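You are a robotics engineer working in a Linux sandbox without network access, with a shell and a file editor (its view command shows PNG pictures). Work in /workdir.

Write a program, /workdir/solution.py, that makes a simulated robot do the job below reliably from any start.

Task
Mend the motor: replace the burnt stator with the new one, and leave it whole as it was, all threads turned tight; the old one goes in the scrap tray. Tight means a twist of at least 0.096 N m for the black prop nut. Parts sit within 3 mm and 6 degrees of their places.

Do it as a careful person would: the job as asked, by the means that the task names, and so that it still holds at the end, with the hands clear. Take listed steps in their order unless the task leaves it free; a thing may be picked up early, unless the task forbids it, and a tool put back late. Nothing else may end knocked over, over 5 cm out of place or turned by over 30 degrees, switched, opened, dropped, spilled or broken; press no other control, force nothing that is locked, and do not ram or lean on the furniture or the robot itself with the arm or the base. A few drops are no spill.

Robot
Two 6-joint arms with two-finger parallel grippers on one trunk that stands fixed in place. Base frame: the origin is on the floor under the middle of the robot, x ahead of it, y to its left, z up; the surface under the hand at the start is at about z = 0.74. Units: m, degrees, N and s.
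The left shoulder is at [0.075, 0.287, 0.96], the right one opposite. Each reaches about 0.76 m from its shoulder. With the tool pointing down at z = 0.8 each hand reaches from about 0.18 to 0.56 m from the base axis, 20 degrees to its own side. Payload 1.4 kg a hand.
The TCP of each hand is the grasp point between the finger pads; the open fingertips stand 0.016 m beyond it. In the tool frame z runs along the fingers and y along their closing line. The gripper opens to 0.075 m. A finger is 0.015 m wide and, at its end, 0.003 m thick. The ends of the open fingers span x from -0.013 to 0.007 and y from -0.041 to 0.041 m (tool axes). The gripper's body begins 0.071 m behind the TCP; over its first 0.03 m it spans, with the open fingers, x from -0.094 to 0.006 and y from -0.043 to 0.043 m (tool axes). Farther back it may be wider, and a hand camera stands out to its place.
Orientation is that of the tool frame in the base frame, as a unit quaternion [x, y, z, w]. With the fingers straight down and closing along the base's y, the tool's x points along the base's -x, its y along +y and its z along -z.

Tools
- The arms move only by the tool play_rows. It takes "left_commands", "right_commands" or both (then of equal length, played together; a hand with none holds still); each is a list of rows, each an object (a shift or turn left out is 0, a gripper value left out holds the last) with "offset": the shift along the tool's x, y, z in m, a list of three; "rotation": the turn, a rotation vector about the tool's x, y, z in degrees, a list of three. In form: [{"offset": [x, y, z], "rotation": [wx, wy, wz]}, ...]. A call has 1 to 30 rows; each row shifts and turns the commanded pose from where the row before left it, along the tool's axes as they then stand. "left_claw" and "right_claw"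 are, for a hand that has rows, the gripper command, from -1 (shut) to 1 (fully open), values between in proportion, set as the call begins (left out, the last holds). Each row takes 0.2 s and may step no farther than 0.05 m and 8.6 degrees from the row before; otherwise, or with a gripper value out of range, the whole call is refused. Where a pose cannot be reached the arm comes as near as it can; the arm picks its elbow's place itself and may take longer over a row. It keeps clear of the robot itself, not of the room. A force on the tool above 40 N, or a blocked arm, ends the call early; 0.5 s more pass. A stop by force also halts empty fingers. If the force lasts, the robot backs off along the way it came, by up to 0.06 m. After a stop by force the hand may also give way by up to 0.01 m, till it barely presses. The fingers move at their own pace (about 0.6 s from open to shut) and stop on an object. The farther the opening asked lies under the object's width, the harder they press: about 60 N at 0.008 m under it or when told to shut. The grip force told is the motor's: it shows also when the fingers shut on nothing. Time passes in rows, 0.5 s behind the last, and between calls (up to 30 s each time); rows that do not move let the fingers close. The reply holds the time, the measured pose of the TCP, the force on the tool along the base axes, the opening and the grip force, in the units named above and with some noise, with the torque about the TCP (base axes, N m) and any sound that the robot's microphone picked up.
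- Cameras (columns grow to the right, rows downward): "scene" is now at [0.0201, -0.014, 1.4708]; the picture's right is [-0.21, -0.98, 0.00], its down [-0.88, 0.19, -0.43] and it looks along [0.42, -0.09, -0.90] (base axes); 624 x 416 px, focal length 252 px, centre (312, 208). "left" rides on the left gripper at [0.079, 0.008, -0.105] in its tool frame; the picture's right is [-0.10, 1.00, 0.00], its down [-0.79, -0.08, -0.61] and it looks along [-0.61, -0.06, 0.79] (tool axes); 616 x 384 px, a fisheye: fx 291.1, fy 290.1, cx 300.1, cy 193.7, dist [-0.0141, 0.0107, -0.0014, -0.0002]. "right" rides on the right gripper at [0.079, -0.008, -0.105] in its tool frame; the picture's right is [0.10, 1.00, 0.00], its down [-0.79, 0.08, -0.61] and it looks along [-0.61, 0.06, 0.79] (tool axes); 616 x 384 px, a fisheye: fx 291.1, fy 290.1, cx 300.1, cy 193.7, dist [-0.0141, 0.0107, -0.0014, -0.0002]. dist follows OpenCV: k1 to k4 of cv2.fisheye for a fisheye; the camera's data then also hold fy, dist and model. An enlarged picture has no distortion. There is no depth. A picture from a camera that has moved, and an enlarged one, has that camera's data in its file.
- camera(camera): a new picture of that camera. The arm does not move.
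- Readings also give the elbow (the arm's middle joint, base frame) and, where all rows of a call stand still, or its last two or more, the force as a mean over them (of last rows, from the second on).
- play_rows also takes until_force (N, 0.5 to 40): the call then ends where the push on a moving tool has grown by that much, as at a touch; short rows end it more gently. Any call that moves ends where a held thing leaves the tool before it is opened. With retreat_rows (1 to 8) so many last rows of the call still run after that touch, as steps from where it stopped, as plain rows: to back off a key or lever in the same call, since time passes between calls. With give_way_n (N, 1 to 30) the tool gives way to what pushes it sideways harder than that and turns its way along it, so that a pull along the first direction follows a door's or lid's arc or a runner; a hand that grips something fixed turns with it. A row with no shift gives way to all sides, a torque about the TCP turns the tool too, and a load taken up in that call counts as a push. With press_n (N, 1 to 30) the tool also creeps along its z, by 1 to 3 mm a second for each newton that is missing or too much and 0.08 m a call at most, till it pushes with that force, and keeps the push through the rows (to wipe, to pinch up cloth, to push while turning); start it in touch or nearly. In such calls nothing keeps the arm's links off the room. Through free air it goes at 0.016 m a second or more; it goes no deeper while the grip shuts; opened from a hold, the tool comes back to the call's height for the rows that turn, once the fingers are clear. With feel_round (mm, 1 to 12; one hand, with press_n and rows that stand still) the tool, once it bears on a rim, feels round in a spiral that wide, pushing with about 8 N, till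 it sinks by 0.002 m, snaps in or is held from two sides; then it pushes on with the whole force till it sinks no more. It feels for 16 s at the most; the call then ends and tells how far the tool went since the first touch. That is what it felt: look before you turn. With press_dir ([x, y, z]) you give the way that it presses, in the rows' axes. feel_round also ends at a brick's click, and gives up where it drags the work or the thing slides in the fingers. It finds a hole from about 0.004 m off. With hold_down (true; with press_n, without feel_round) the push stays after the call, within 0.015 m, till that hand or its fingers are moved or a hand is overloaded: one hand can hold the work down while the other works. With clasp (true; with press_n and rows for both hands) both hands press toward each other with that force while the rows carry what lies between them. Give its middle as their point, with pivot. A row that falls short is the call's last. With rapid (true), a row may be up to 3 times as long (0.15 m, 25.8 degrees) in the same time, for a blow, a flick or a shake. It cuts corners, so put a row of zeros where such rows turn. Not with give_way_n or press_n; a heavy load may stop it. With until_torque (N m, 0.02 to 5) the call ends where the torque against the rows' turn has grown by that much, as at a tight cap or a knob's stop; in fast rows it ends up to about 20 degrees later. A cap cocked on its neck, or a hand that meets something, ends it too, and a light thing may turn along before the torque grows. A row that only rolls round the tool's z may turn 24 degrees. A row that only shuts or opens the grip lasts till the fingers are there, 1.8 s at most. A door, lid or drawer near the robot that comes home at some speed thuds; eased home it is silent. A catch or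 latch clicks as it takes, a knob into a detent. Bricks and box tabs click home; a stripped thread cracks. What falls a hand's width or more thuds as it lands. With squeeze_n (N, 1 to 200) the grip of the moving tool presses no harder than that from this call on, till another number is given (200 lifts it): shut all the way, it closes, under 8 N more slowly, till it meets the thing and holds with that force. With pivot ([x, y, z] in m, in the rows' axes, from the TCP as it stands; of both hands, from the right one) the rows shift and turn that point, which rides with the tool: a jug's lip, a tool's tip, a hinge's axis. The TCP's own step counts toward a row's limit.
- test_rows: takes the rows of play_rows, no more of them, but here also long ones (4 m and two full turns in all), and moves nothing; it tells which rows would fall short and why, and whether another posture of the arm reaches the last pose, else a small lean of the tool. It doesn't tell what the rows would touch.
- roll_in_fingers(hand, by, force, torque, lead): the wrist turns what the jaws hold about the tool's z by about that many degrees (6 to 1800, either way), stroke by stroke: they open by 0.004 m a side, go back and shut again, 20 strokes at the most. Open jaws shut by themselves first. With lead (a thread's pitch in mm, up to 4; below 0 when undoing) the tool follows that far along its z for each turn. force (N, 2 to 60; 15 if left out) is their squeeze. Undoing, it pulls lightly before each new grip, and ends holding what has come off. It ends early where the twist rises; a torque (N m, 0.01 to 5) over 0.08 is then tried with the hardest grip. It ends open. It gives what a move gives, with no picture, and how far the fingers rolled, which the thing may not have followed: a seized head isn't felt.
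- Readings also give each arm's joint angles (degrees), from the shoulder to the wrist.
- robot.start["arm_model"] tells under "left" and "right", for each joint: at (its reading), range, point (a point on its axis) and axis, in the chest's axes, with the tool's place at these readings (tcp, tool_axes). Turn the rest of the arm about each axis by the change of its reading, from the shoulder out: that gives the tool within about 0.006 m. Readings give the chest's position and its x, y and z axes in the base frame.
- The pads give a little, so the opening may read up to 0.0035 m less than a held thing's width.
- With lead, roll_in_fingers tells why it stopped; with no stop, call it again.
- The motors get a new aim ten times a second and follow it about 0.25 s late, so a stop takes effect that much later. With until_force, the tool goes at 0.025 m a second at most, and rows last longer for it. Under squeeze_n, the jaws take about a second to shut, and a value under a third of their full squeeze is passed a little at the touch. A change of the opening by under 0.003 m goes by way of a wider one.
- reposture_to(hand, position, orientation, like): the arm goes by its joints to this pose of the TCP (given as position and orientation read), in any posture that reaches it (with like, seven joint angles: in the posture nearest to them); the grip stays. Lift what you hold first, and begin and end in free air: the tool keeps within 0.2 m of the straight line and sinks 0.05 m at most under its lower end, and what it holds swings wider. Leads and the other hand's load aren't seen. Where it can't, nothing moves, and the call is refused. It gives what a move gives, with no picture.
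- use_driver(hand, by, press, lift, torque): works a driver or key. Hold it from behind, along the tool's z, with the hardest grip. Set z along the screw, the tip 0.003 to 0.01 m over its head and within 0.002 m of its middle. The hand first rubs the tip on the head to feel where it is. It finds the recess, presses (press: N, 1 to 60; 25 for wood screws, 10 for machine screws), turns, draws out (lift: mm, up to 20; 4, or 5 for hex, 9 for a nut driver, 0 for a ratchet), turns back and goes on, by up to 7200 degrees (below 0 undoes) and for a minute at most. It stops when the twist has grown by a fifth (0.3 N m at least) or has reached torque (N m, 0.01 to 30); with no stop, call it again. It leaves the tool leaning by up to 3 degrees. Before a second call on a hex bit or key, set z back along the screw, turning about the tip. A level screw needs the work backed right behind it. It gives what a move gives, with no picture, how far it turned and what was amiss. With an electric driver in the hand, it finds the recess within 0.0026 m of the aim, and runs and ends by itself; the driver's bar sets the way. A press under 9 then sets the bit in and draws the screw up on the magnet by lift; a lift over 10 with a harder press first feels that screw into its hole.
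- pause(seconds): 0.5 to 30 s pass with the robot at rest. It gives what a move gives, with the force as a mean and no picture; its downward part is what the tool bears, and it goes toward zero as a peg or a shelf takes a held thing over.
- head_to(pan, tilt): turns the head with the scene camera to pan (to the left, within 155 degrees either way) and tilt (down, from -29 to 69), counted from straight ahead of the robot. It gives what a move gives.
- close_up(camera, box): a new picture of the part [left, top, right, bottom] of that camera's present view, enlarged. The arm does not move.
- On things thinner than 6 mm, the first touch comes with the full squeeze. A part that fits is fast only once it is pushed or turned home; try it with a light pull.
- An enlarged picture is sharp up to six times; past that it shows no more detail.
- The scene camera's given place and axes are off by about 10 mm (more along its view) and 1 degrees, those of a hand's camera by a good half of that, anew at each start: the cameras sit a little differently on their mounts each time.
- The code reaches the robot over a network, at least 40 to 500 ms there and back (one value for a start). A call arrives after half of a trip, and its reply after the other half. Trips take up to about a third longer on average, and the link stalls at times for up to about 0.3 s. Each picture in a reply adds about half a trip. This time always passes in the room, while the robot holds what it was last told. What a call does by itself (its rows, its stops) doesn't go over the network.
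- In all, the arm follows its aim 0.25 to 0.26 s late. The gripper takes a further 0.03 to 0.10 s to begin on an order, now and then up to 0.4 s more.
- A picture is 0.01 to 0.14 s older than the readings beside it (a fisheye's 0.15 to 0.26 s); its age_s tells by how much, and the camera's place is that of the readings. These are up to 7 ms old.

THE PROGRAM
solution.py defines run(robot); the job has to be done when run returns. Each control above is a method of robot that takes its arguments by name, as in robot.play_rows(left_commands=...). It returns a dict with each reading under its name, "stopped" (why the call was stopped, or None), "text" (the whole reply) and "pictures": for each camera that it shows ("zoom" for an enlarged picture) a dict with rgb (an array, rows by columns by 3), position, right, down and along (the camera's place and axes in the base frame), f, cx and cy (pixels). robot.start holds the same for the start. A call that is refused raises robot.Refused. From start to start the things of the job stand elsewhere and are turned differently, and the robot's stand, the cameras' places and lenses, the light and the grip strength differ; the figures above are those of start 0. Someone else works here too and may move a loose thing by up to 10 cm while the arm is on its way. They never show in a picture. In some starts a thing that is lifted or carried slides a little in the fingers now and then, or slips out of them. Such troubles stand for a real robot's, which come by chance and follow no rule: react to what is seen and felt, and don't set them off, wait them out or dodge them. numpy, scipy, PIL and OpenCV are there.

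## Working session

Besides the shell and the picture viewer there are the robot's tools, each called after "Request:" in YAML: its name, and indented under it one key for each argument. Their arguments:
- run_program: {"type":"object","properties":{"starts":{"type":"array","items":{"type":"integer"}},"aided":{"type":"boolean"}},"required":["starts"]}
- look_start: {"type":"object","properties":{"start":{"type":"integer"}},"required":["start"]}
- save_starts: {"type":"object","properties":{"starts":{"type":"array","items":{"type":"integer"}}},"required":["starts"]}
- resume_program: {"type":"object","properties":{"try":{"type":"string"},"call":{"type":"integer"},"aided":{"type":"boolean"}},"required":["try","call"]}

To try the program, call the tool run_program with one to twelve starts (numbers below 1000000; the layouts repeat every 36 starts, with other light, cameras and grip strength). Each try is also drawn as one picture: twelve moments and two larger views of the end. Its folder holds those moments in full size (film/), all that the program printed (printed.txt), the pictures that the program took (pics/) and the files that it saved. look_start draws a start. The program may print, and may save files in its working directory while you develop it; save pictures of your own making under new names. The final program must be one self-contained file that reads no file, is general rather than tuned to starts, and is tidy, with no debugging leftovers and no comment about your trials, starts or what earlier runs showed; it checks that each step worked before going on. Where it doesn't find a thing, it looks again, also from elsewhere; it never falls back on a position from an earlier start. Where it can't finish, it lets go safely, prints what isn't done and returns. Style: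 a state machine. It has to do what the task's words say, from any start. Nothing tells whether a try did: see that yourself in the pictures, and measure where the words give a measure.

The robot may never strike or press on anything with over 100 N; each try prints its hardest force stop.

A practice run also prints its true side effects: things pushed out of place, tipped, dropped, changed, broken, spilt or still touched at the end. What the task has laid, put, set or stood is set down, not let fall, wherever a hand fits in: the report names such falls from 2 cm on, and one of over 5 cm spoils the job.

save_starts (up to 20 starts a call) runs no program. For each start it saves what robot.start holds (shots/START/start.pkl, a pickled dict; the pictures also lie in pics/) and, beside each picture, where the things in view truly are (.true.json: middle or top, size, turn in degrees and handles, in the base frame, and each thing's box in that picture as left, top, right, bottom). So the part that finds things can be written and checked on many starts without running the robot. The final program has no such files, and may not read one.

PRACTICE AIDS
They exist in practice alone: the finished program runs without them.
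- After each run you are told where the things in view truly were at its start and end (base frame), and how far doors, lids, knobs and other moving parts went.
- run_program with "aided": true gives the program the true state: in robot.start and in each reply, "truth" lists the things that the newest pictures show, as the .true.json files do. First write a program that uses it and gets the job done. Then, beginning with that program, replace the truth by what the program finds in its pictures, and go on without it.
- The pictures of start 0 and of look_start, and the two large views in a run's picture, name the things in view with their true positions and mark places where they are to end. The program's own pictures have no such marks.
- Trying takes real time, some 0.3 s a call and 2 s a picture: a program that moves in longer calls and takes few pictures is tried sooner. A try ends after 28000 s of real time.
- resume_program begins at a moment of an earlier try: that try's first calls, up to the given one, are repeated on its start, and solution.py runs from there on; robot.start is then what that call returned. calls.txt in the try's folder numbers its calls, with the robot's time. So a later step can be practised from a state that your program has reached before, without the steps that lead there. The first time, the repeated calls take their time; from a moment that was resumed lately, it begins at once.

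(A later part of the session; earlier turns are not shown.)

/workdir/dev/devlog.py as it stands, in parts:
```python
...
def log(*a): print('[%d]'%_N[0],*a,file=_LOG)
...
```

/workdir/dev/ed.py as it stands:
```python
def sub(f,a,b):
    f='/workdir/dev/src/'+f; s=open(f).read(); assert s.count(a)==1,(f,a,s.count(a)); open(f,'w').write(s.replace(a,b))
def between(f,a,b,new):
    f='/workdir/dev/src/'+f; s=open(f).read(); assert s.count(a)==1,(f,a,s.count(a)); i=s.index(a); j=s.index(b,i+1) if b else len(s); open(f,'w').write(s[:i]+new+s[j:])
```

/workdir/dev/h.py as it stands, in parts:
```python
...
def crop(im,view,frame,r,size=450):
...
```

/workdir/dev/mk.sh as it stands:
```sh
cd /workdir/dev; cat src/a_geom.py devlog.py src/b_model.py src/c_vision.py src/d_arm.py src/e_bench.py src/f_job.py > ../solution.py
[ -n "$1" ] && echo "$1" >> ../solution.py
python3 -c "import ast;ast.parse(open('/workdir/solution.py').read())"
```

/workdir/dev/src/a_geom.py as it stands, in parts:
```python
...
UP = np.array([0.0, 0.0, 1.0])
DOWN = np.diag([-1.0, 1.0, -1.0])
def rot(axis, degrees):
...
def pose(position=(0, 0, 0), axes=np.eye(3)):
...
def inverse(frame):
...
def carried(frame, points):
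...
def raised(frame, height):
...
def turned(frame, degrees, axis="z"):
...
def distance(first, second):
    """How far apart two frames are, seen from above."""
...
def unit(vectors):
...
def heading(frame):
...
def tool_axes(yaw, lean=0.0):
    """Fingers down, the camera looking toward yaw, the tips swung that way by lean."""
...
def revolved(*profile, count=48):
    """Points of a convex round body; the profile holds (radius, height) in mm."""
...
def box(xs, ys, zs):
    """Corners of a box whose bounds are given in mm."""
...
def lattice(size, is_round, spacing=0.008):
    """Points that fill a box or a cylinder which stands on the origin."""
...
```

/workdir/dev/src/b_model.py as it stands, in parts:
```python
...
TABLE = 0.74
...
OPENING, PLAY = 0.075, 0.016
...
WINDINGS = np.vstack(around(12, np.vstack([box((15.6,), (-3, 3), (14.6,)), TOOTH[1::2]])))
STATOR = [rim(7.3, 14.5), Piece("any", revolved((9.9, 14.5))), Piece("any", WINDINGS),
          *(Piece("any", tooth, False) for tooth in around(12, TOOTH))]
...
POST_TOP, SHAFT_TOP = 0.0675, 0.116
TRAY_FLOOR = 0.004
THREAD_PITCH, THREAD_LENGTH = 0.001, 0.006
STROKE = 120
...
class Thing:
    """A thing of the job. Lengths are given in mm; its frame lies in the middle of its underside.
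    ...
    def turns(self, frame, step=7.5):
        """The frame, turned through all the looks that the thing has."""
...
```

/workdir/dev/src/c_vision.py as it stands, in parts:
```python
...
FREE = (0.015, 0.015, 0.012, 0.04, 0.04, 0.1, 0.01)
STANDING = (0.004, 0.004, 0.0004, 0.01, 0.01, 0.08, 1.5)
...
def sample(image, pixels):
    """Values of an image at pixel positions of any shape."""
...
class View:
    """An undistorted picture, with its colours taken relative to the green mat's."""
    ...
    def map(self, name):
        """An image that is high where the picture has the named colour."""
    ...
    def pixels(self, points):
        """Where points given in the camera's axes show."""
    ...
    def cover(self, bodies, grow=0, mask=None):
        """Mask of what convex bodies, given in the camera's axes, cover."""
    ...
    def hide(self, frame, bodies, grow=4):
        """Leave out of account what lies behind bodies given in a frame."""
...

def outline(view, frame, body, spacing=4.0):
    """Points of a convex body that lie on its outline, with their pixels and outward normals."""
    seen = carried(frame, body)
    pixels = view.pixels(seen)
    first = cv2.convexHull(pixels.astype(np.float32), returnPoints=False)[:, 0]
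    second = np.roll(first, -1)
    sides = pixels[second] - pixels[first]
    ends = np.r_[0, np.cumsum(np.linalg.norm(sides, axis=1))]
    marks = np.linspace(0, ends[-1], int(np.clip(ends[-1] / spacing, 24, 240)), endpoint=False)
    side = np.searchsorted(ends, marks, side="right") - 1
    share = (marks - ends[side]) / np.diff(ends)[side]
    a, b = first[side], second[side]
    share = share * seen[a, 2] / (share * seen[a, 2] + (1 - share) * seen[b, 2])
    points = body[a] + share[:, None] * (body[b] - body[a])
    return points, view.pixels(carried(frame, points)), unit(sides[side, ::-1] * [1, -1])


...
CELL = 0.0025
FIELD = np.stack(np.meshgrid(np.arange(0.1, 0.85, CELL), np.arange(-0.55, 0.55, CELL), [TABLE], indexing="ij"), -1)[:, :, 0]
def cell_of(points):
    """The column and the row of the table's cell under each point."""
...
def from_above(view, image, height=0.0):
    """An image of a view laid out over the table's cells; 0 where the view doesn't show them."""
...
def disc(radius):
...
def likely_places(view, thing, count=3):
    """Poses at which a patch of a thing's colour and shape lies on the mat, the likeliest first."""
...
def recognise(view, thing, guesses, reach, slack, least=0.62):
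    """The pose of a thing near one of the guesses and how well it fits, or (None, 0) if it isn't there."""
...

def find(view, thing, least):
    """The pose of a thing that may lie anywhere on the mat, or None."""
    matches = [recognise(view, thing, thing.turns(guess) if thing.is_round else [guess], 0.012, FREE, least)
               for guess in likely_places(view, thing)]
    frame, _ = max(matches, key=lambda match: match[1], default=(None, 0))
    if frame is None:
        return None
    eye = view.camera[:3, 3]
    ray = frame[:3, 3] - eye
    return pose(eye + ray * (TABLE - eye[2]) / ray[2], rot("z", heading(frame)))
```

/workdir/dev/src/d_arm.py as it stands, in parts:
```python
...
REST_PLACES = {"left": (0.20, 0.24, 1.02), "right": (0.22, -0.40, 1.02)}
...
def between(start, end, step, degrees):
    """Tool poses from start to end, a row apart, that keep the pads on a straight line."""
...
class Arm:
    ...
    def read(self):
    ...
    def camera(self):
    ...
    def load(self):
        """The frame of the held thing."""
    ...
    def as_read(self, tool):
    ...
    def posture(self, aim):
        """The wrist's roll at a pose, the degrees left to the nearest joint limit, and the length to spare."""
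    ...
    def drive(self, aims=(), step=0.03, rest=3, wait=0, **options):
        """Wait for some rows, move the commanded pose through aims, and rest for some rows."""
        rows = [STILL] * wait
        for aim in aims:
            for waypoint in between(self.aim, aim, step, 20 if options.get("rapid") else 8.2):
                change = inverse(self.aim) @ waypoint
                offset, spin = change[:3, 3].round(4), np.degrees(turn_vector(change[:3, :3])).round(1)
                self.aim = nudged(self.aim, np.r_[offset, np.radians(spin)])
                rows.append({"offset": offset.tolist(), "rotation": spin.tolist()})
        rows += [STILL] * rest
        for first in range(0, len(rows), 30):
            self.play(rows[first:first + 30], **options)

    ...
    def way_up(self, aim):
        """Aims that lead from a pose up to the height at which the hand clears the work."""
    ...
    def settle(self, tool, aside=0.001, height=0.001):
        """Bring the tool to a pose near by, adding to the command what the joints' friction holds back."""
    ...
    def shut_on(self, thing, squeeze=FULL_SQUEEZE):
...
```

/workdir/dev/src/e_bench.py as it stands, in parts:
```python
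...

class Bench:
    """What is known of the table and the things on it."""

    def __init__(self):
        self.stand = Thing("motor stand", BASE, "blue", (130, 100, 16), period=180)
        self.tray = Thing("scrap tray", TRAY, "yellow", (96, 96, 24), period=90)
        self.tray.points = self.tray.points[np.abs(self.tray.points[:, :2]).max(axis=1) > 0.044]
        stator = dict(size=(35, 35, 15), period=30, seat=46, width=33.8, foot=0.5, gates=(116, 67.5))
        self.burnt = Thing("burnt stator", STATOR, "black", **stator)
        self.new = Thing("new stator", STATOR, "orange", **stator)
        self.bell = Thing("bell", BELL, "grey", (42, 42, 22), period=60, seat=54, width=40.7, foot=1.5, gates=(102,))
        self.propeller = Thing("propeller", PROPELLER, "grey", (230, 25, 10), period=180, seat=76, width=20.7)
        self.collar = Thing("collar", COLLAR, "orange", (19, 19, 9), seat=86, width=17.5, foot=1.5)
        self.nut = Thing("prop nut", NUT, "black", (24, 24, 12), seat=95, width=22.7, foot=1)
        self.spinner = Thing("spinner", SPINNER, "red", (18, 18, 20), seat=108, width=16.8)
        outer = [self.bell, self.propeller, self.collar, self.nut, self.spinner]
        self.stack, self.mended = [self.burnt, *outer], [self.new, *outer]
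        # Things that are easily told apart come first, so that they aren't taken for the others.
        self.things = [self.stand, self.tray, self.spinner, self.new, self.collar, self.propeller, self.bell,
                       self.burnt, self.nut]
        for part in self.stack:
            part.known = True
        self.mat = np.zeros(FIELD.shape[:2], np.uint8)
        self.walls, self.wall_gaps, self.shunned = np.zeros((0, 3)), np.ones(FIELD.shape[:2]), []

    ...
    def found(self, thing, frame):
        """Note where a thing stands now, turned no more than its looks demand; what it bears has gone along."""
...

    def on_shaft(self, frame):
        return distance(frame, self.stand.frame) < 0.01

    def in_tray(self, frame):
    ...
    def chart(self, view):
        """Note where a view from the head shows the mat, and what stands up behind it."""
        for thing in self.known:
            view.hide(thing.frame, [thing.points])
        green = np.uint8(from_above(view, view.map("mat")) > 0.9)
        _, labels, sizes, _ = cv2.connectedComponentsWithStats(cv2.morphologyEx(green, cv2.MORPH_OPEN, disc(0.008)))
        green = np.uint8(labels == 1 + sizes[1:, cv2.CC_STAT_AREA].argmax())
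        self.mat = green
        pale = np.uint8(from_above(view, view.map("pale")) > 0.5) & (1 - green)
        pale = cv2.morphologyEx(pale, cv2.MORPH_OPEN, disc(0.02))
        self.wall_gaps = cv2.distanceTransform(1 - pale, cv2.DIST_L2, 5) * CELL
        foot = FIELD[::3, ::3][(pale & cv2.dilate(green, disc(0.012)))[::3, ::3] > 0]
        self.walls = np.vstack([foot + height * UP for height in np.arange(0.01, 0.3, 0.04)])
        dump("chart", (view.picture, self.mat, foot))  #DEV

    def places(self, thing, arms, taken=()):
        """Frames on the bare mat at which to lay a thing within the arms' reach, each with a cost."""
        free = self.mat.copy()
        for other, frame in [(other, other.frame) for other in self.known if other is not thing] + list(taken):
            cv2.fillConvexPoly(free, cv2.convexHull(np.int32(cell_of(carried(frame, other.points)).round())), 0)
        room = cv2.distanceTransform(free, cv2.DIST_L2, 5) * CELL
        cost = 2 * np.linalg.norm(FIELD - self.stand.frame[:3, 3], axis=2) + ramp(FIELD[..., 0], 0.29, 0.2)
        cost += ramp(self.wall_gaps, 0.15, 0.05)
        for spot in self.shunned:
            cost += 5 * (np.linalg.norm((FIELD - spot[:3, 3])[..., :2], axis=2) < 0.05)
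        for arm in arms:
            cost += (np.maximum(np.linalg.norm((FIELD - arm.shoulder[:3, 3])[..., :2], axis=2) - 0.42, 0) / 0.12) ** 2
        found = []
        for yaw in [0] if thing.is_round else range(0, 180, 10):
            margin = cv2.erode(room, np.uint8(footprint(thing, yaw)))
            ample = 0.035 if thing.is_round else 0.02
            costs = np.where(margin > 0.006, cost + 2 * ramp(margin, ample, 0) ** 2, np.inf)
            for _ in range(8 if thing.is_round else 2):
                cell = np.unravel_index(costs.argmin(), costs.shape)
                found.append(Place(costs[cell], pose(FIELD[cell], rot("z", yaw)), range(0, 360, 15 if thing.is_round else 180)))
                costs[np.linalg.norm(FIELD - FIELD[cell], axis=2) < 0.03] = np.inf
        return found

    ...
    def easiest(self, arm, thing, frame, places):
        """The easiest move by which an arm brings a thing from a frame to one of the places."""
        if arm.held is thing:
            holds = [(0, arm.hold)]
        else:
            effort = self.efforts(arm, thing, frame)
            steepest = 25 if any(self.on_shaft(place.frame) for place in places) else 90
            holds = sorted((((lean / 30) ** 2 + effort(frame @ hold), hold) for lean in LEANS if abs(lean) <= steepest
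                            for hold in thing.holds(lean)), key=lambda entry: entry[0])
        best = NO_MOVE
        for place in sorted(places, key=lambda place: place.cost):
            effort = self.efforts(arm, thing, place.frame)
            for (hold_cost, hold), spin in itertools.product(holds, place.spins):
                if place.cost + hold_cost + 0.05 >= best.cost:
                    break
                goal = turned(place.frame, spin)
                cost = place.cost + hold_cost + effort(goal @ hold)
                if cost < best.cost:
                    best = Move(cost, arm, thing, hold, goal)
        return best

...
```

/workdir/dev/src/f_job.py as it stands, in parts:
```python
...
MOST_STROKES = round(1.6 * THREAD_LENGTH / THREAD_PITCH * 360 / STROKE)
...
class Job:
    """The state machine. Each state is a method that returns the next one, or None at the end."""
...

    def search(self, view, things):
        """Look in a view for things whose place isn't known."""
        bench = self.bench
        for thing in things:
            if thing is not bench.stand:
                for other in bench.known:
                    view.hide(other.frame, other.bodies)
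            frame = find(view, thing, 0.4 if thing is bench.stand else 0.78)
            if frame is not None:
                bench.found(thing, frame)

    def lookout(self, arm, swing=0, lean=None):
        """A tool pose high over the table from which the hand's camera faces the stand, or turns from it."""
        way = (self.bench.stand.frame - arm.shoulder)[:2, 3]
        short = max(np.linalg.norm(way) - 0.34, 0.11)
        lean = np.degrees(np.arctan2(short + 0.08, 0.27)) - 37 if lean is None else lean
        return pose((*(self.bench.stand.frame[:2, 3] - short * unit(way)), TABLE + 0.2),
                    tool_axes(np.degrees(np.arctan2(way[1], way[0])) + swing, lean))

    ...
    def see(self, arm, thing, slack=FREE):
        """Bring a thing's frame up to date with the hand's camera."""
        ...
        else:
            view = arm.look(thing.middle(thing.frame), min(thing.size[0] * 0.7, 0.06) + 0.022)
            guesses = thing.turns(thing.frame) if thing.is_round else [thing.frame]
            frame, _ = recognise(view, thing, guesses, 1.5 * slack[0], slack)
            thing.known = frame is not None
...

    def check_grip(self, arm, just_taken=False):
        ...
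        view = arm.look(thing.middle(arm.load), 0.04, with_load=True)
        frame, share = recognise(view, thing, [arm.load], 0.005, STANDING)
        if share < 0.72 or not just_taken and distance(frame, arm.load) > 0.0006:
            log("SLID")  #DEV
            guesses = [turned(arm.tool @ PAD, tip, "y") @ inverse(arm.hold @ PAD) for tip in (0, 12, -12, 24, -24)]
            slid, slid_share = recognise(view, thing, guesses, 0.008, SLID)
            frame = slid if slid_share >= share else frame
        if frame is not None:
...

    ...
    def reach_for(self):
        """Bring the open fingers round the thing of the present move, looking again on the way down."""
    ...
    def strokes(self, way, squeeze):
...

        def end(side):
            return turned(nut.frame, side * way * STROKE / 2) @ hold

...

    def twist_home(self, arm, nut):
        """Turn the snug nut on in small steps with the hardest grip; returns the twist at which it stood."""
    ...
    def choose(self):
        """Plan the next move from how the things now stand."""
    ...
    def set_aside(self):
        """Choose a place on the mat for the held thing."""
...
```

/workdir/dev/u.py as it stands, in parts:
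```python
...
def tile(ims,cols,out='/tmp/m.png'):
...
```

View /tmp/m.png

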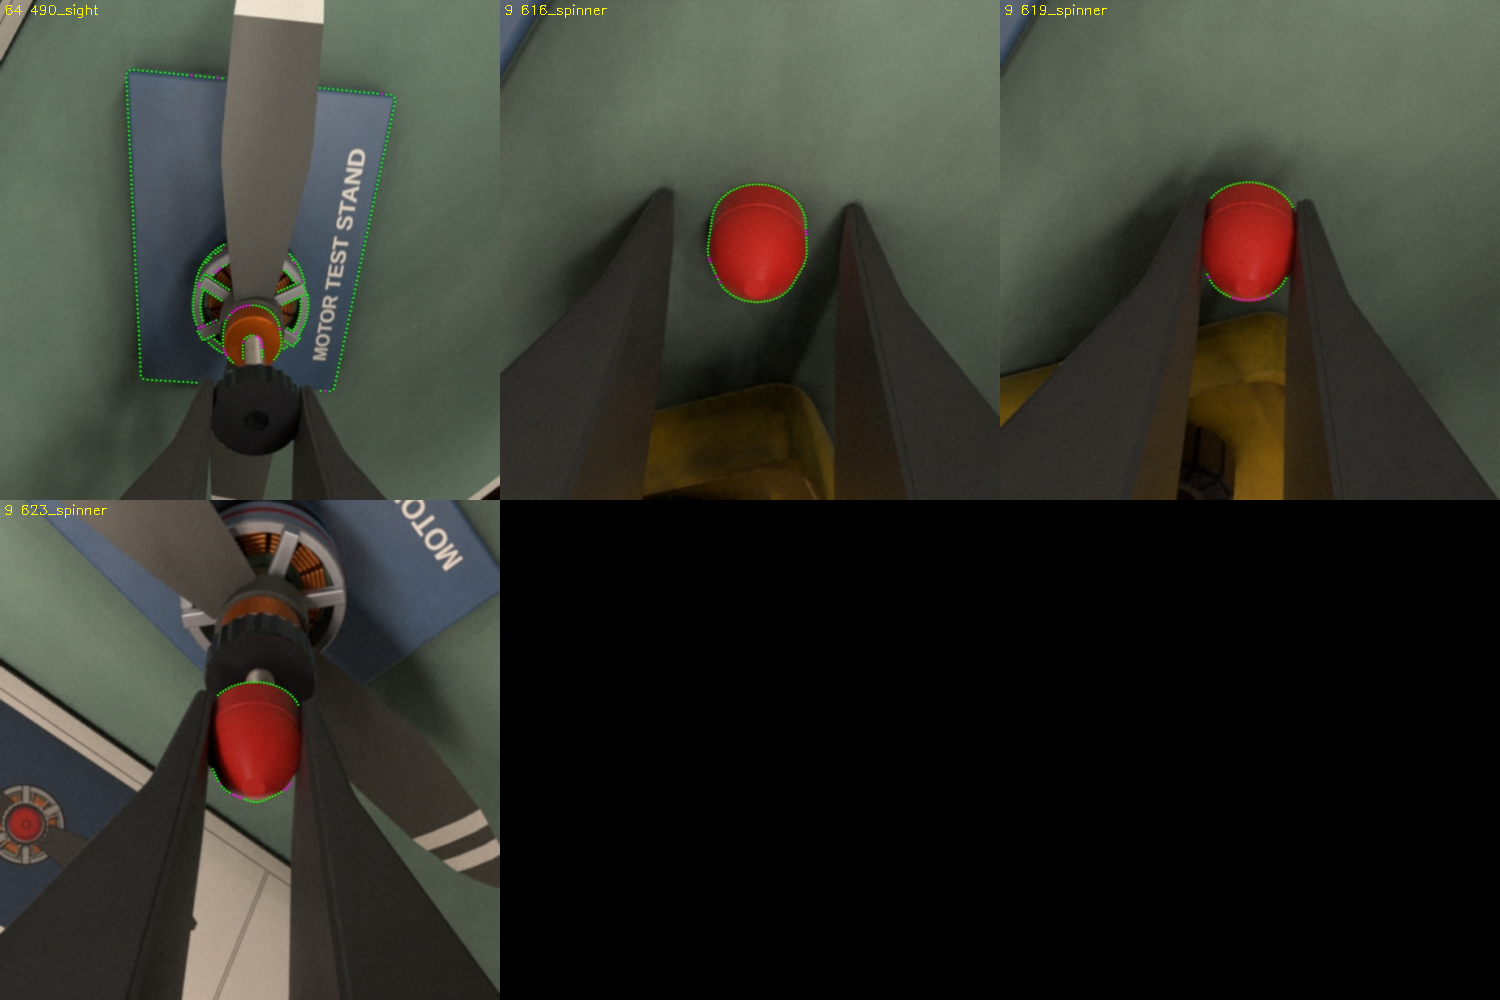

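```bash
cd /workdir/dev; cat > /tmp/e.py <<'EOF'
from ed import *
between('e_bench.py','''        green = np.uint8(labels == 1''','''        self.walls = np.vstack''','''        self.mat = np.uint8((labels > 0) & (sizes[labels, cv2.CC_STAT_AREA] * CELL ** 2 > 0.005))
        pale = np.uint8(from_above(view, view.map("pale")) > 0.5) & (1 - green)
        pale = cv2.morphologyEx(pale, cv2.MORPH_OPEN, disc(0.02))
        away = unit(FIELD[..., :2] - view.camera[:2, 3])
        backed = np.all([sample(pale, cell_of(FIELD[..., :2] + depth * away)) for depth in (0, 0.015, 0.03)], axis=0)
        fronted = np.any([sample(self.mat, cell_of(FIELD[..., :2] - depth * away))
                          for depth in np.arange(0.01, 0.3, 0.01)], axis=0)
        foot = backed & fronted & (cv2.dilate(self.mat, disc(0.012)) > 0)
        self.wall_gaps = cv2.distanceTransform(np.uint8(~foot), cv2.DIST_L2, 5) * CELL
        foot = FIELD[::3, ::3][foot[::3, ::3]]
''')
sub('e_bench.py','''        self.tray = Thing("scrap''','''        self.stand.points = np.vstack([self.stand.points, lattice((0.04, 0.04, 0.046), True),
                                       np.linspace(0, SHAFT_TOP, 24)[:, None] * UP])
        self.tray = Thing("scrap''')
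sub('e_bench.py','''            steepest = 25 if any(self.on_shaft(place.frame) for place in places) else 90
''','''            steepest = 25 if any(map(self.on_shaft, [frame] + [place.frame for place in places])) else 90
''')
sub('d_arm.py','''            for waypoint in between(self.aim, aim, step, 20 if options.get("rapid") else 8.2):
''','''            *passed, last = between(self.aim, aim, step, 20 if options.get("rapid") else 8.2)
            for waypoint in [*map(self.within_reach, passed), last]:
''')
sub('c_vision.py','''

def outline(view''','''
    def peep(self, frame, opening):
        """Leave out of account all that doesn't show through an opening given in a frame."""
        self.hidden |= 1 - self.cover([carried(inverse(self.camera) @ frame, opening)])


def outline(view''')
sub('b_model.py','''TRAY_FLOOR = 0.004
''','''TRAY_FLOOR, TRAY_MOUTH = 0.004, box((-43, 43), (-43, 43), (24,))
''')
sub('f_job.py','''            guesses = thing.turns(thing.frame) if thing.is_round else [thing.frame]
''','''            if thing is not bench.tray and bench.in_tray(thing.frame):
                view.peep(bench.tray.frame, TRAY_MOUTH)
            guesses = thing.turns(thing.frame) if thing.is_round else [thing.frame]
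''')
between('f_job.py','''        frame, share = recognise(view, thing, [arm.load], 0.005, STANDING)''','''            log("SLID")''','''        frame, share = recognise(view, thing, [arm.load], 0.005, STANDING, 0.55)
        if frame is None or distance(frame, arm.load) > (0.0025 if just_taken else 0.0008):
''')
sub('f_job.py','slid_share >= share else','slid_share > share + 0.03 else')
between('c_vision.py','def find(view','''    frame, _ = max(matches''','''def mistaken(view, thing, frame):
    """Whether the stator at a frame is the other one: the new one has bright copper windings."""
    red, _, blue = np.median(sample(view.colours, view.pixels(carried(inverse(view.camera) @ frame, COPPER))), axis=0)
    return thing.pieces is STATOR and (red - blue > 0.35) != (thing.colour == "orange")


def find(view, thing, guesses, reach, least):
    """The pose of a thing that stands upright near one of the guesses, at that guess's height, or None."""
    matches = [(*recognise(view, thing, thing.turns(guess) if thing.is_round else [guess], reach, FREE, least), guess)
               for guess in guesses]
    matches = [match for match in matches if match[1] and not mistaken(view, thing, match[0])]
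    if not matches:
        return None
    frame, _, guess = max(matches, key=lambda match: match[1])
    eye = view.camera[:3, 3]
    ray = frame[:3, 3] - eye
    return pose(eye + ray * (guess[2, 3] - eye[2]) / ray[2], rot("z", heading(frame)))
@@''')
between('c_vision.py','@@',None,'')
sub('b_model.py','''STATOR = [rim''','''COPPER = revolved((13, 14.6))
STATOR = [rim''')
between('f_job.py','    def search(self','    def lookout','''    def search(self, view, things):
        """Look in a view for things whose place isn't known: on the mat, then in the tray and on the stand."""
        bench, hands = self.bench, view.hidden
        for thing, ground in itertools.product(things, (None, bench.tray, bench.stand)):
            if thing.known or ground and not (ground.known and thing.is_round):
                continue
            view.hidden = hands.copy()
            for other in bench.known:
                if other is not ground and thing is not bench.stand:
                    view.hide(other.frame, other.bodies)
            guesses, reach = (bench.spots_on(ground), 0.03) if ground else (likely_places(view, thing), 0.012)
            frame = find(view, thing, guesses, reach, 0.4 if thing is bench.stand else 0.78)
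            if frame is not None:
                bench.found(thing, frame)

''')
sub('e_bench.py','''    def on_shaft(self''','''    def spots_on(self, ground):
        """Frames near which a small part may lie in the tray or on the stand's plate."""
        spots = [TRAY_FLOOR * UP] if ground is self.tray else box((-40, 40), (-25, 25), (16,))
        return [ground.frame @ pose(spot) for spot in spots]

    def on_shaft(self''')
between('f_job.py','''        def end(side):''','''    def twist_home''','''        def grip(side):
            return turned(nut.frame, side * way * STROKE / 2) @ hold

        def swing_to(aim):
            arm.drive([aim], rest=2, wait=2 * arm.shut, opening=nut.width + PLAY, rapid=True)

        self.reach_for()
        for count in range(MOST_STROKES):
            if count % 6 == 0 or distance(arm.aim, arm.read) > 0.005:
                course = []
                for side in (1, 0, -1):
                    swing_to(arm.as_read(grip(side)))
                    self.see(arm, nut)
                    course.insert(0, arm.as_read(grip(side)))
            else:
                swing_to(start)
            arm.settle(grip(-1), 0.0015, 0.002)
            start = raised(arm.aim, lead)
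            arm.shut_on(nut, squeeze)
            climb = arm.read[2, 3] - course[0][2, 3] + press
            arm.drive([raised(arm.aim, press), raised(course[1], climb + lead / 2), raised(course[2], climb + lead)], rest=2)
            nut.frame = raised(nut.frame, lead)
            yield

''')
EOF
PYTHONPATH=. python3 /tmp/e.py; sh mk.sh 'DEV_TROUBLES=6'; ls ../shots/3 ../shots/3/pics
cat > p2.py <<'EOF'
from h import *
import time
from multiprocessing import Pool
cv2.setNumThreads(1)
class R:
    Refused=KeyError
def one(k):
    r=R(); r.start=pickle.load(open('/workdir/shots/%d/start.pkl'%k,'rb')); job=Job(r); b=job.bench
    j=json.load(open(glob.glob('/workdir/shots/%d/pics/*scene.true.json'%k)[0])); T={t['name']:t for t in (j if isinstance(j,list) else j['things'])}
    for f in glob.glob('/workdir/shots/%d/pics/*t.true.json'%k):
        j=json.load(open(f))
        for t in (j if isinstance(j,list) else j['things']): T.setdefault(t['name'],t)
    for th,n in ((b.stand,'motor test stand'),(b.tray,'scrap tray'),(b.new,'stator')):
        t=T.get(n,dict(centre=[.369,.311],yaw=0)); b.found(th,pose((*t['centre'][:2],TABLE),rot('z',t['yaw'])))
    def chart():
        v=View(r.start['pictures']['scene']); b.chart(v); return v
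    v=chart(); im=np.ascontiguousarray(r.start['pictures']['scene']['rgb']).copy()
    for q in v.pixels(carried(inverse(v.camera),b.walls[b.walls[:,2]<TABLE+.02])): cv2.circle(im,tuple(q.round().astype(int)),1,(255,0,0),-1)
    job.bring_out=lambda arm:None
    for a in job.arms: a.calibrated=True; a.aim=pose(REST_PLACES[a.side],tool_axes(-20))
    bad=[]
    def go(arm,tool,tag):
        aims=arm.way_up(arm.aim)[1:]+(arm.way_up(tool)[::-1] if tool is not None else [pose(REST_PLACES[arm.side],tool_axes(-20))])
        for aim in aims:
            *p,l=between(arm.aim,aim,.03,8.2)
            for w in [*map(arm.within_reach,p),l]:
                _,m,s=arm.posture(w); st=np.linalg.norm((w-arm.aim)[:3,3]); arm.aim=w
                if m<0 or s<0 or st>.049: bad.append('%s:m%.0f,s%.0f,st%.0f'%(tag,m,1000*s,1000*st))
    o=[]; t0=time.time()
    for _ in range(22):
        try: st=job.choose().__name__
        except Trouble as e: o.append(str(e)); break
        if st=='check': break
        m=job.move
        def note(m): o.append('%s%s%.1f/%d'%(m.thing.name[:2] if m.thing is not b.nut else 'nu',m.arm.side[0].upper(),m.cost,round(-Rotation.from_matrix(m.hold[:3,:3]@DOWN).as_euler('ZYX',True)[1])))
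        if m.cost>1.2: note(m)
        go(m.arm,m.thing.frame@m.hold,m.thing.name[:2])
        if st=='tighten': job.tight=True; continue
        if st=='loosen':
            b.stack.pop(); m.arm.held=b.nut; m.arm.hold=m.hold; b.nut.known=False; job.set_aside(); m=job.move; m.arm.held=None
            if m.cost>1.2: note(m)
        elif m.thing in b.stack: b.stack.pop()
        go(m.arm,m.goal@m.hold,m.thing.name[:2]); go(m.arm,None,'w')
        m.thing.frame=m.goal; m.thing.known=True
        if b.on_shaft(m.goal): b.stack.append(m.thing)
        else: cv2.polylines(im,[cv2.convexHull(v.pixels(carried(inverse(v.camera)@m.goal,m.thing.points)).round().astype(np.int32))],True,(0,255,255),1)
        chart()
    return '%d %.0fs %s %s'%(k,time.time()-t0,' '.join(o),bad[:3] or ''),crop(im,v,b.stand.frame[:3,3],.36,300)
if __name__=='__main__':
    res=Pool(2).map(one,[int(a) for a in sys.argv[1:]] or range(36))
    for s,_ in res: print(s)
    tile([i[...,::-1] for _,i in res],6)
EOF
time python3 p2.py
```

```text
../shots/3:
pics
start.pkl

../shots/3/pics:
000_left.json
000_left.png
000_left.true.json
000_right.json
000_right.png
000_right.true.json
000_scene.json
000_scene.png
000_scene.true.json
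0 10s nuR1.3/0 coR1.7/-10 prR1.2/0 buR3.6/0 
1 12s prR1.4/10 beR1.9/20 buR4.1/10 neL3.7/15 prR4.9/0 
2 9s nuR1.5/0 coR1.5/5 prR10.1/20 neL3.9/15 
3 14s nuR1.5/5 coR1.6/15 prR1.7/10 beR2.1/10 buR28.2/-20 buR6.1/43 beR1.5/25 
4 12s buR3.4/10 
5 8s nuR1.3/0 coR1.2/10 
6 9s buR2.6/0 neL3.7/-20 
7 7s  
8 17s beR2.1/10 buR9.3/5 buL2.9/35 neR10.9/20 
9 8s beR1.3/5 
10 9s neR6.9/-20 
11 8s beR1.6/0 
12 8s beL1.9/5 neL6.6/43 
13 8s  
14 9s buR2.4/25 
15 11s buR4.4/0 nuR1.8/-20 spR1.5/-20 
16 8s  
17 9s beR1.7/15 buR2.4/25 
18 13s buR4.0/5 
19 12s coR1.4/15 prR1.2/10 buR4.2/10 neL14.0/43 
20 9s buR1.2/25 
21 8s coR1.2/0 beR2.7/-10 buR1.5/25 
22 12s beR1.7/10 buR9.2/15 buL3.5/35 
23 8s beR1.2/0 neR1.2/-10 
24 8s  
25 8s  
26 8s coR1.3/5 beR1.6/0 buR1.2/25 
27 8s  
28 12s beR1.4/5 buR4.7/5 neL7.7/35 
29 9s nuL1.9/0 coL2.2/15 prL1.8/15 beL2.6/10 
30 8s  
31 13s nuR1.4/0 coR1.3/0 beR1.9/0 buR4.9/10 nuR2.9/5 
32 10s buR4.0/10 neR1.5/-10 
33 14s prR4.7/10 buR8.3/0 buL2.6/35 neR10.3/49 
34 10s buR3.5/0 
35 8s  
real	3m16.672s
user	5m32.124s
sys	0m8.843s
```

View /tmp/m.png

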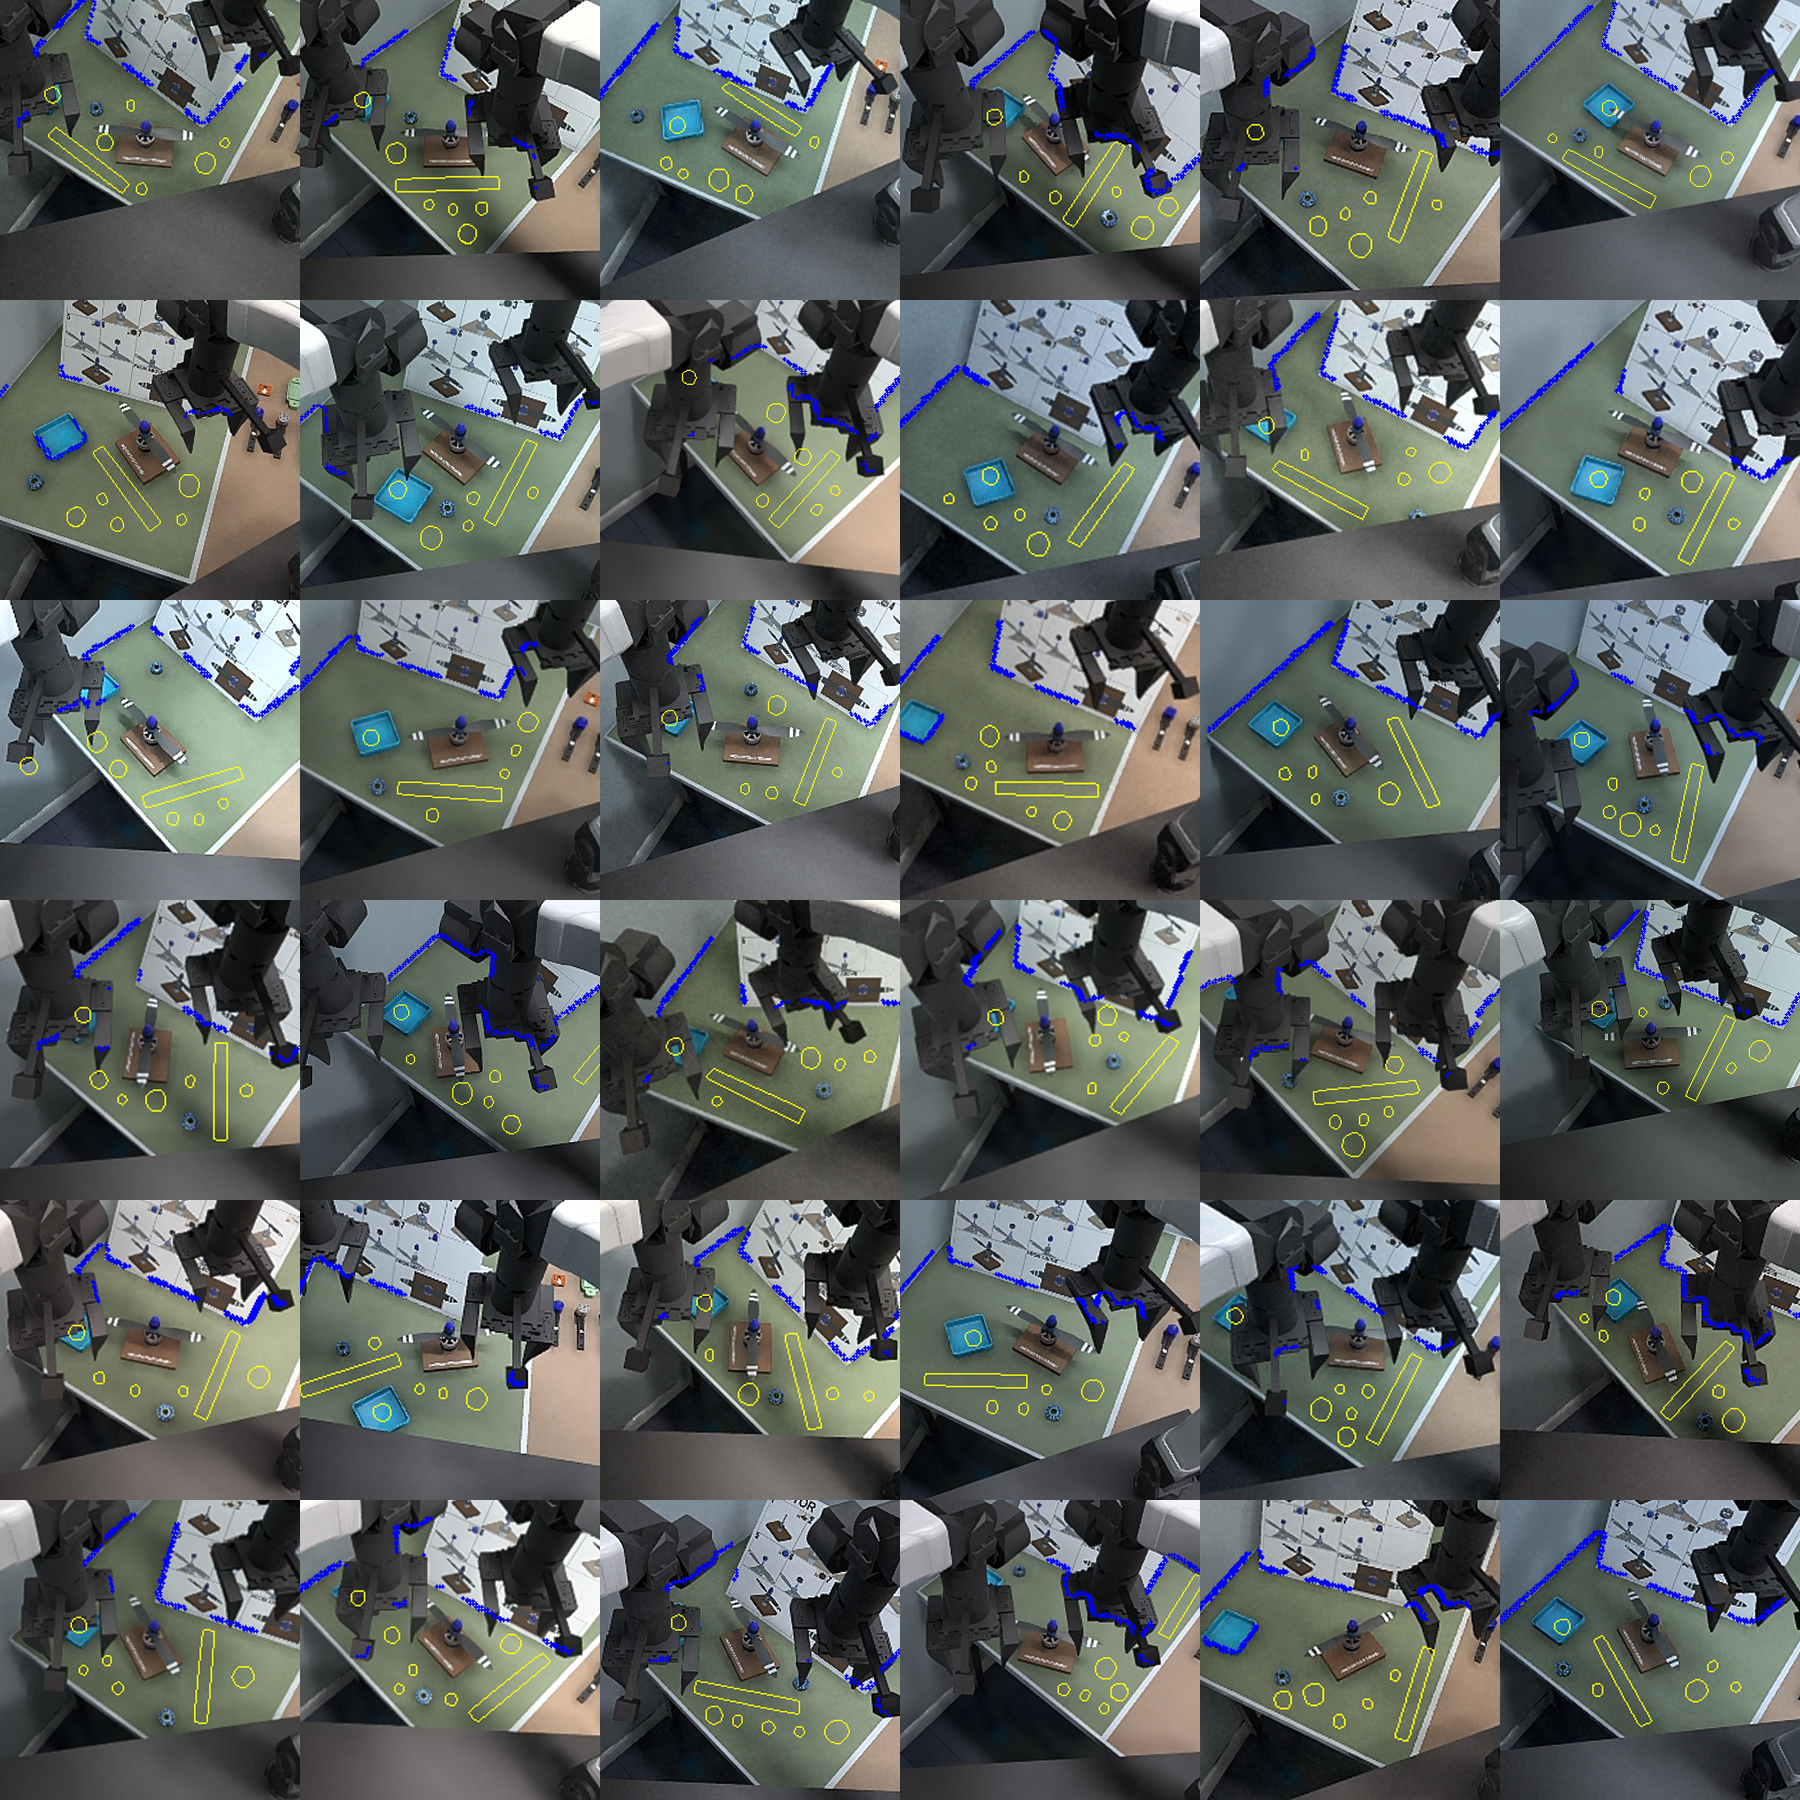

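```bash
cd /workdir/dev; cat > /tmp/e.py <<'EOF'
from ed import *
between('e_bench.py','''        _, labels, sizes, _ = cv2.conn''','''        pale = np.uint8(from_above''','''        green = cv2.morphologyEx(green, cv2.MORPH_OPEN, disc(0.008))
        under = cv2.dilate(covered((thing, thing.frame) for thing in self.known if thing not in self.stack), disc(0.015))
        _, labels, sizes, _ = cv2.connectedComponentsWithStats(green | under)
        self.mat = green & (labels == 1 + sizes[1:, cv2.CC_STAT_AREA].argmax())
''')
between('e_bench.py','''        free = self.mat.copy()''','''        cost = 2 * np.linalg''','''        others = [(other, other.frame) for other in self.known if other is not thing] + list(taken)
        room = cv2.distanceTransform(self.mat & (1 - covered(others)), cv2.DIST_L2, 5) * CELL
''')
sub('e_bench.py','''class Bench:''','''def covered(placings):
    """The table's cells under some things, each given with its frame."""
    cells = np.zeros(FIELD.shape[:2], np.uint8)
    for thing, frame in placings:
        cv2.fillConvexPoly(cells, cv2.convexHull(np.int32(cell_of(carried(frame, thing.points)).round())), 1)
    return cells


class Bench:''')
s=open('p2.py').read()
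s=s.replace("""    r=R(); r.start=pickle.load(open('/workdir/shots/%d/start.pkl'%k,'rb')); job=Job(r); b=job.bench
""","""    r=R(); r.start=pickle.load(open('/workdir/shots/%d/start.pkl'%k,'rb')); job=Job(r); b=job.bench
    r.start['pictures']['scene']=pickle.load(open(CH[k],'rb'))[0]
    job.search(View(r.start['pictures']['scene']),job.missing); miss=[t.name for t in job.missing]
""").replace("b.found(th,pose","th.known or b.found(th,pose").replace("or range(36)","or sorted(CH)").replace("bad[:3] or '')","(bad[:3]+miss) or '')").replace("i[...,::-1] for","i for")
s=s.replace("class R:","CH={int(f.split('start')[1].split('/')[0])%36:f for f in sorted(glob.glob('/workdir/runs/*/dbg/003_chart.pkl'))}\nclass R:")
open('p2.py','w').write(s)
EOF
PYTHONPATH=. python3 /tmp/e.py; sh mk.sh 'DEV_TROUBLES=6'; python3 p2.py
```

```text
1 11s buR3.3/10 neL3.0/15 
3 10s beR1.4/10 buR5.5/10 
5 8s  
7 7s  
8 16s buR4.7/5 buL2.1/30 
9 8s  
10 9s neR6.6/-30 ['new stator']
12 9s neL4.6/40 
13 8s  
14 8s buR1.3/25 
22 10s beR1.3/15 buR3.9/10 buL1.3/30 
25 8s neL14.1/-30 ['scrap tray', 'new stator']
28 10s buR3.5/5 
33 15s buR5.8/10 buL2.7/35 neR5.5/43 
```

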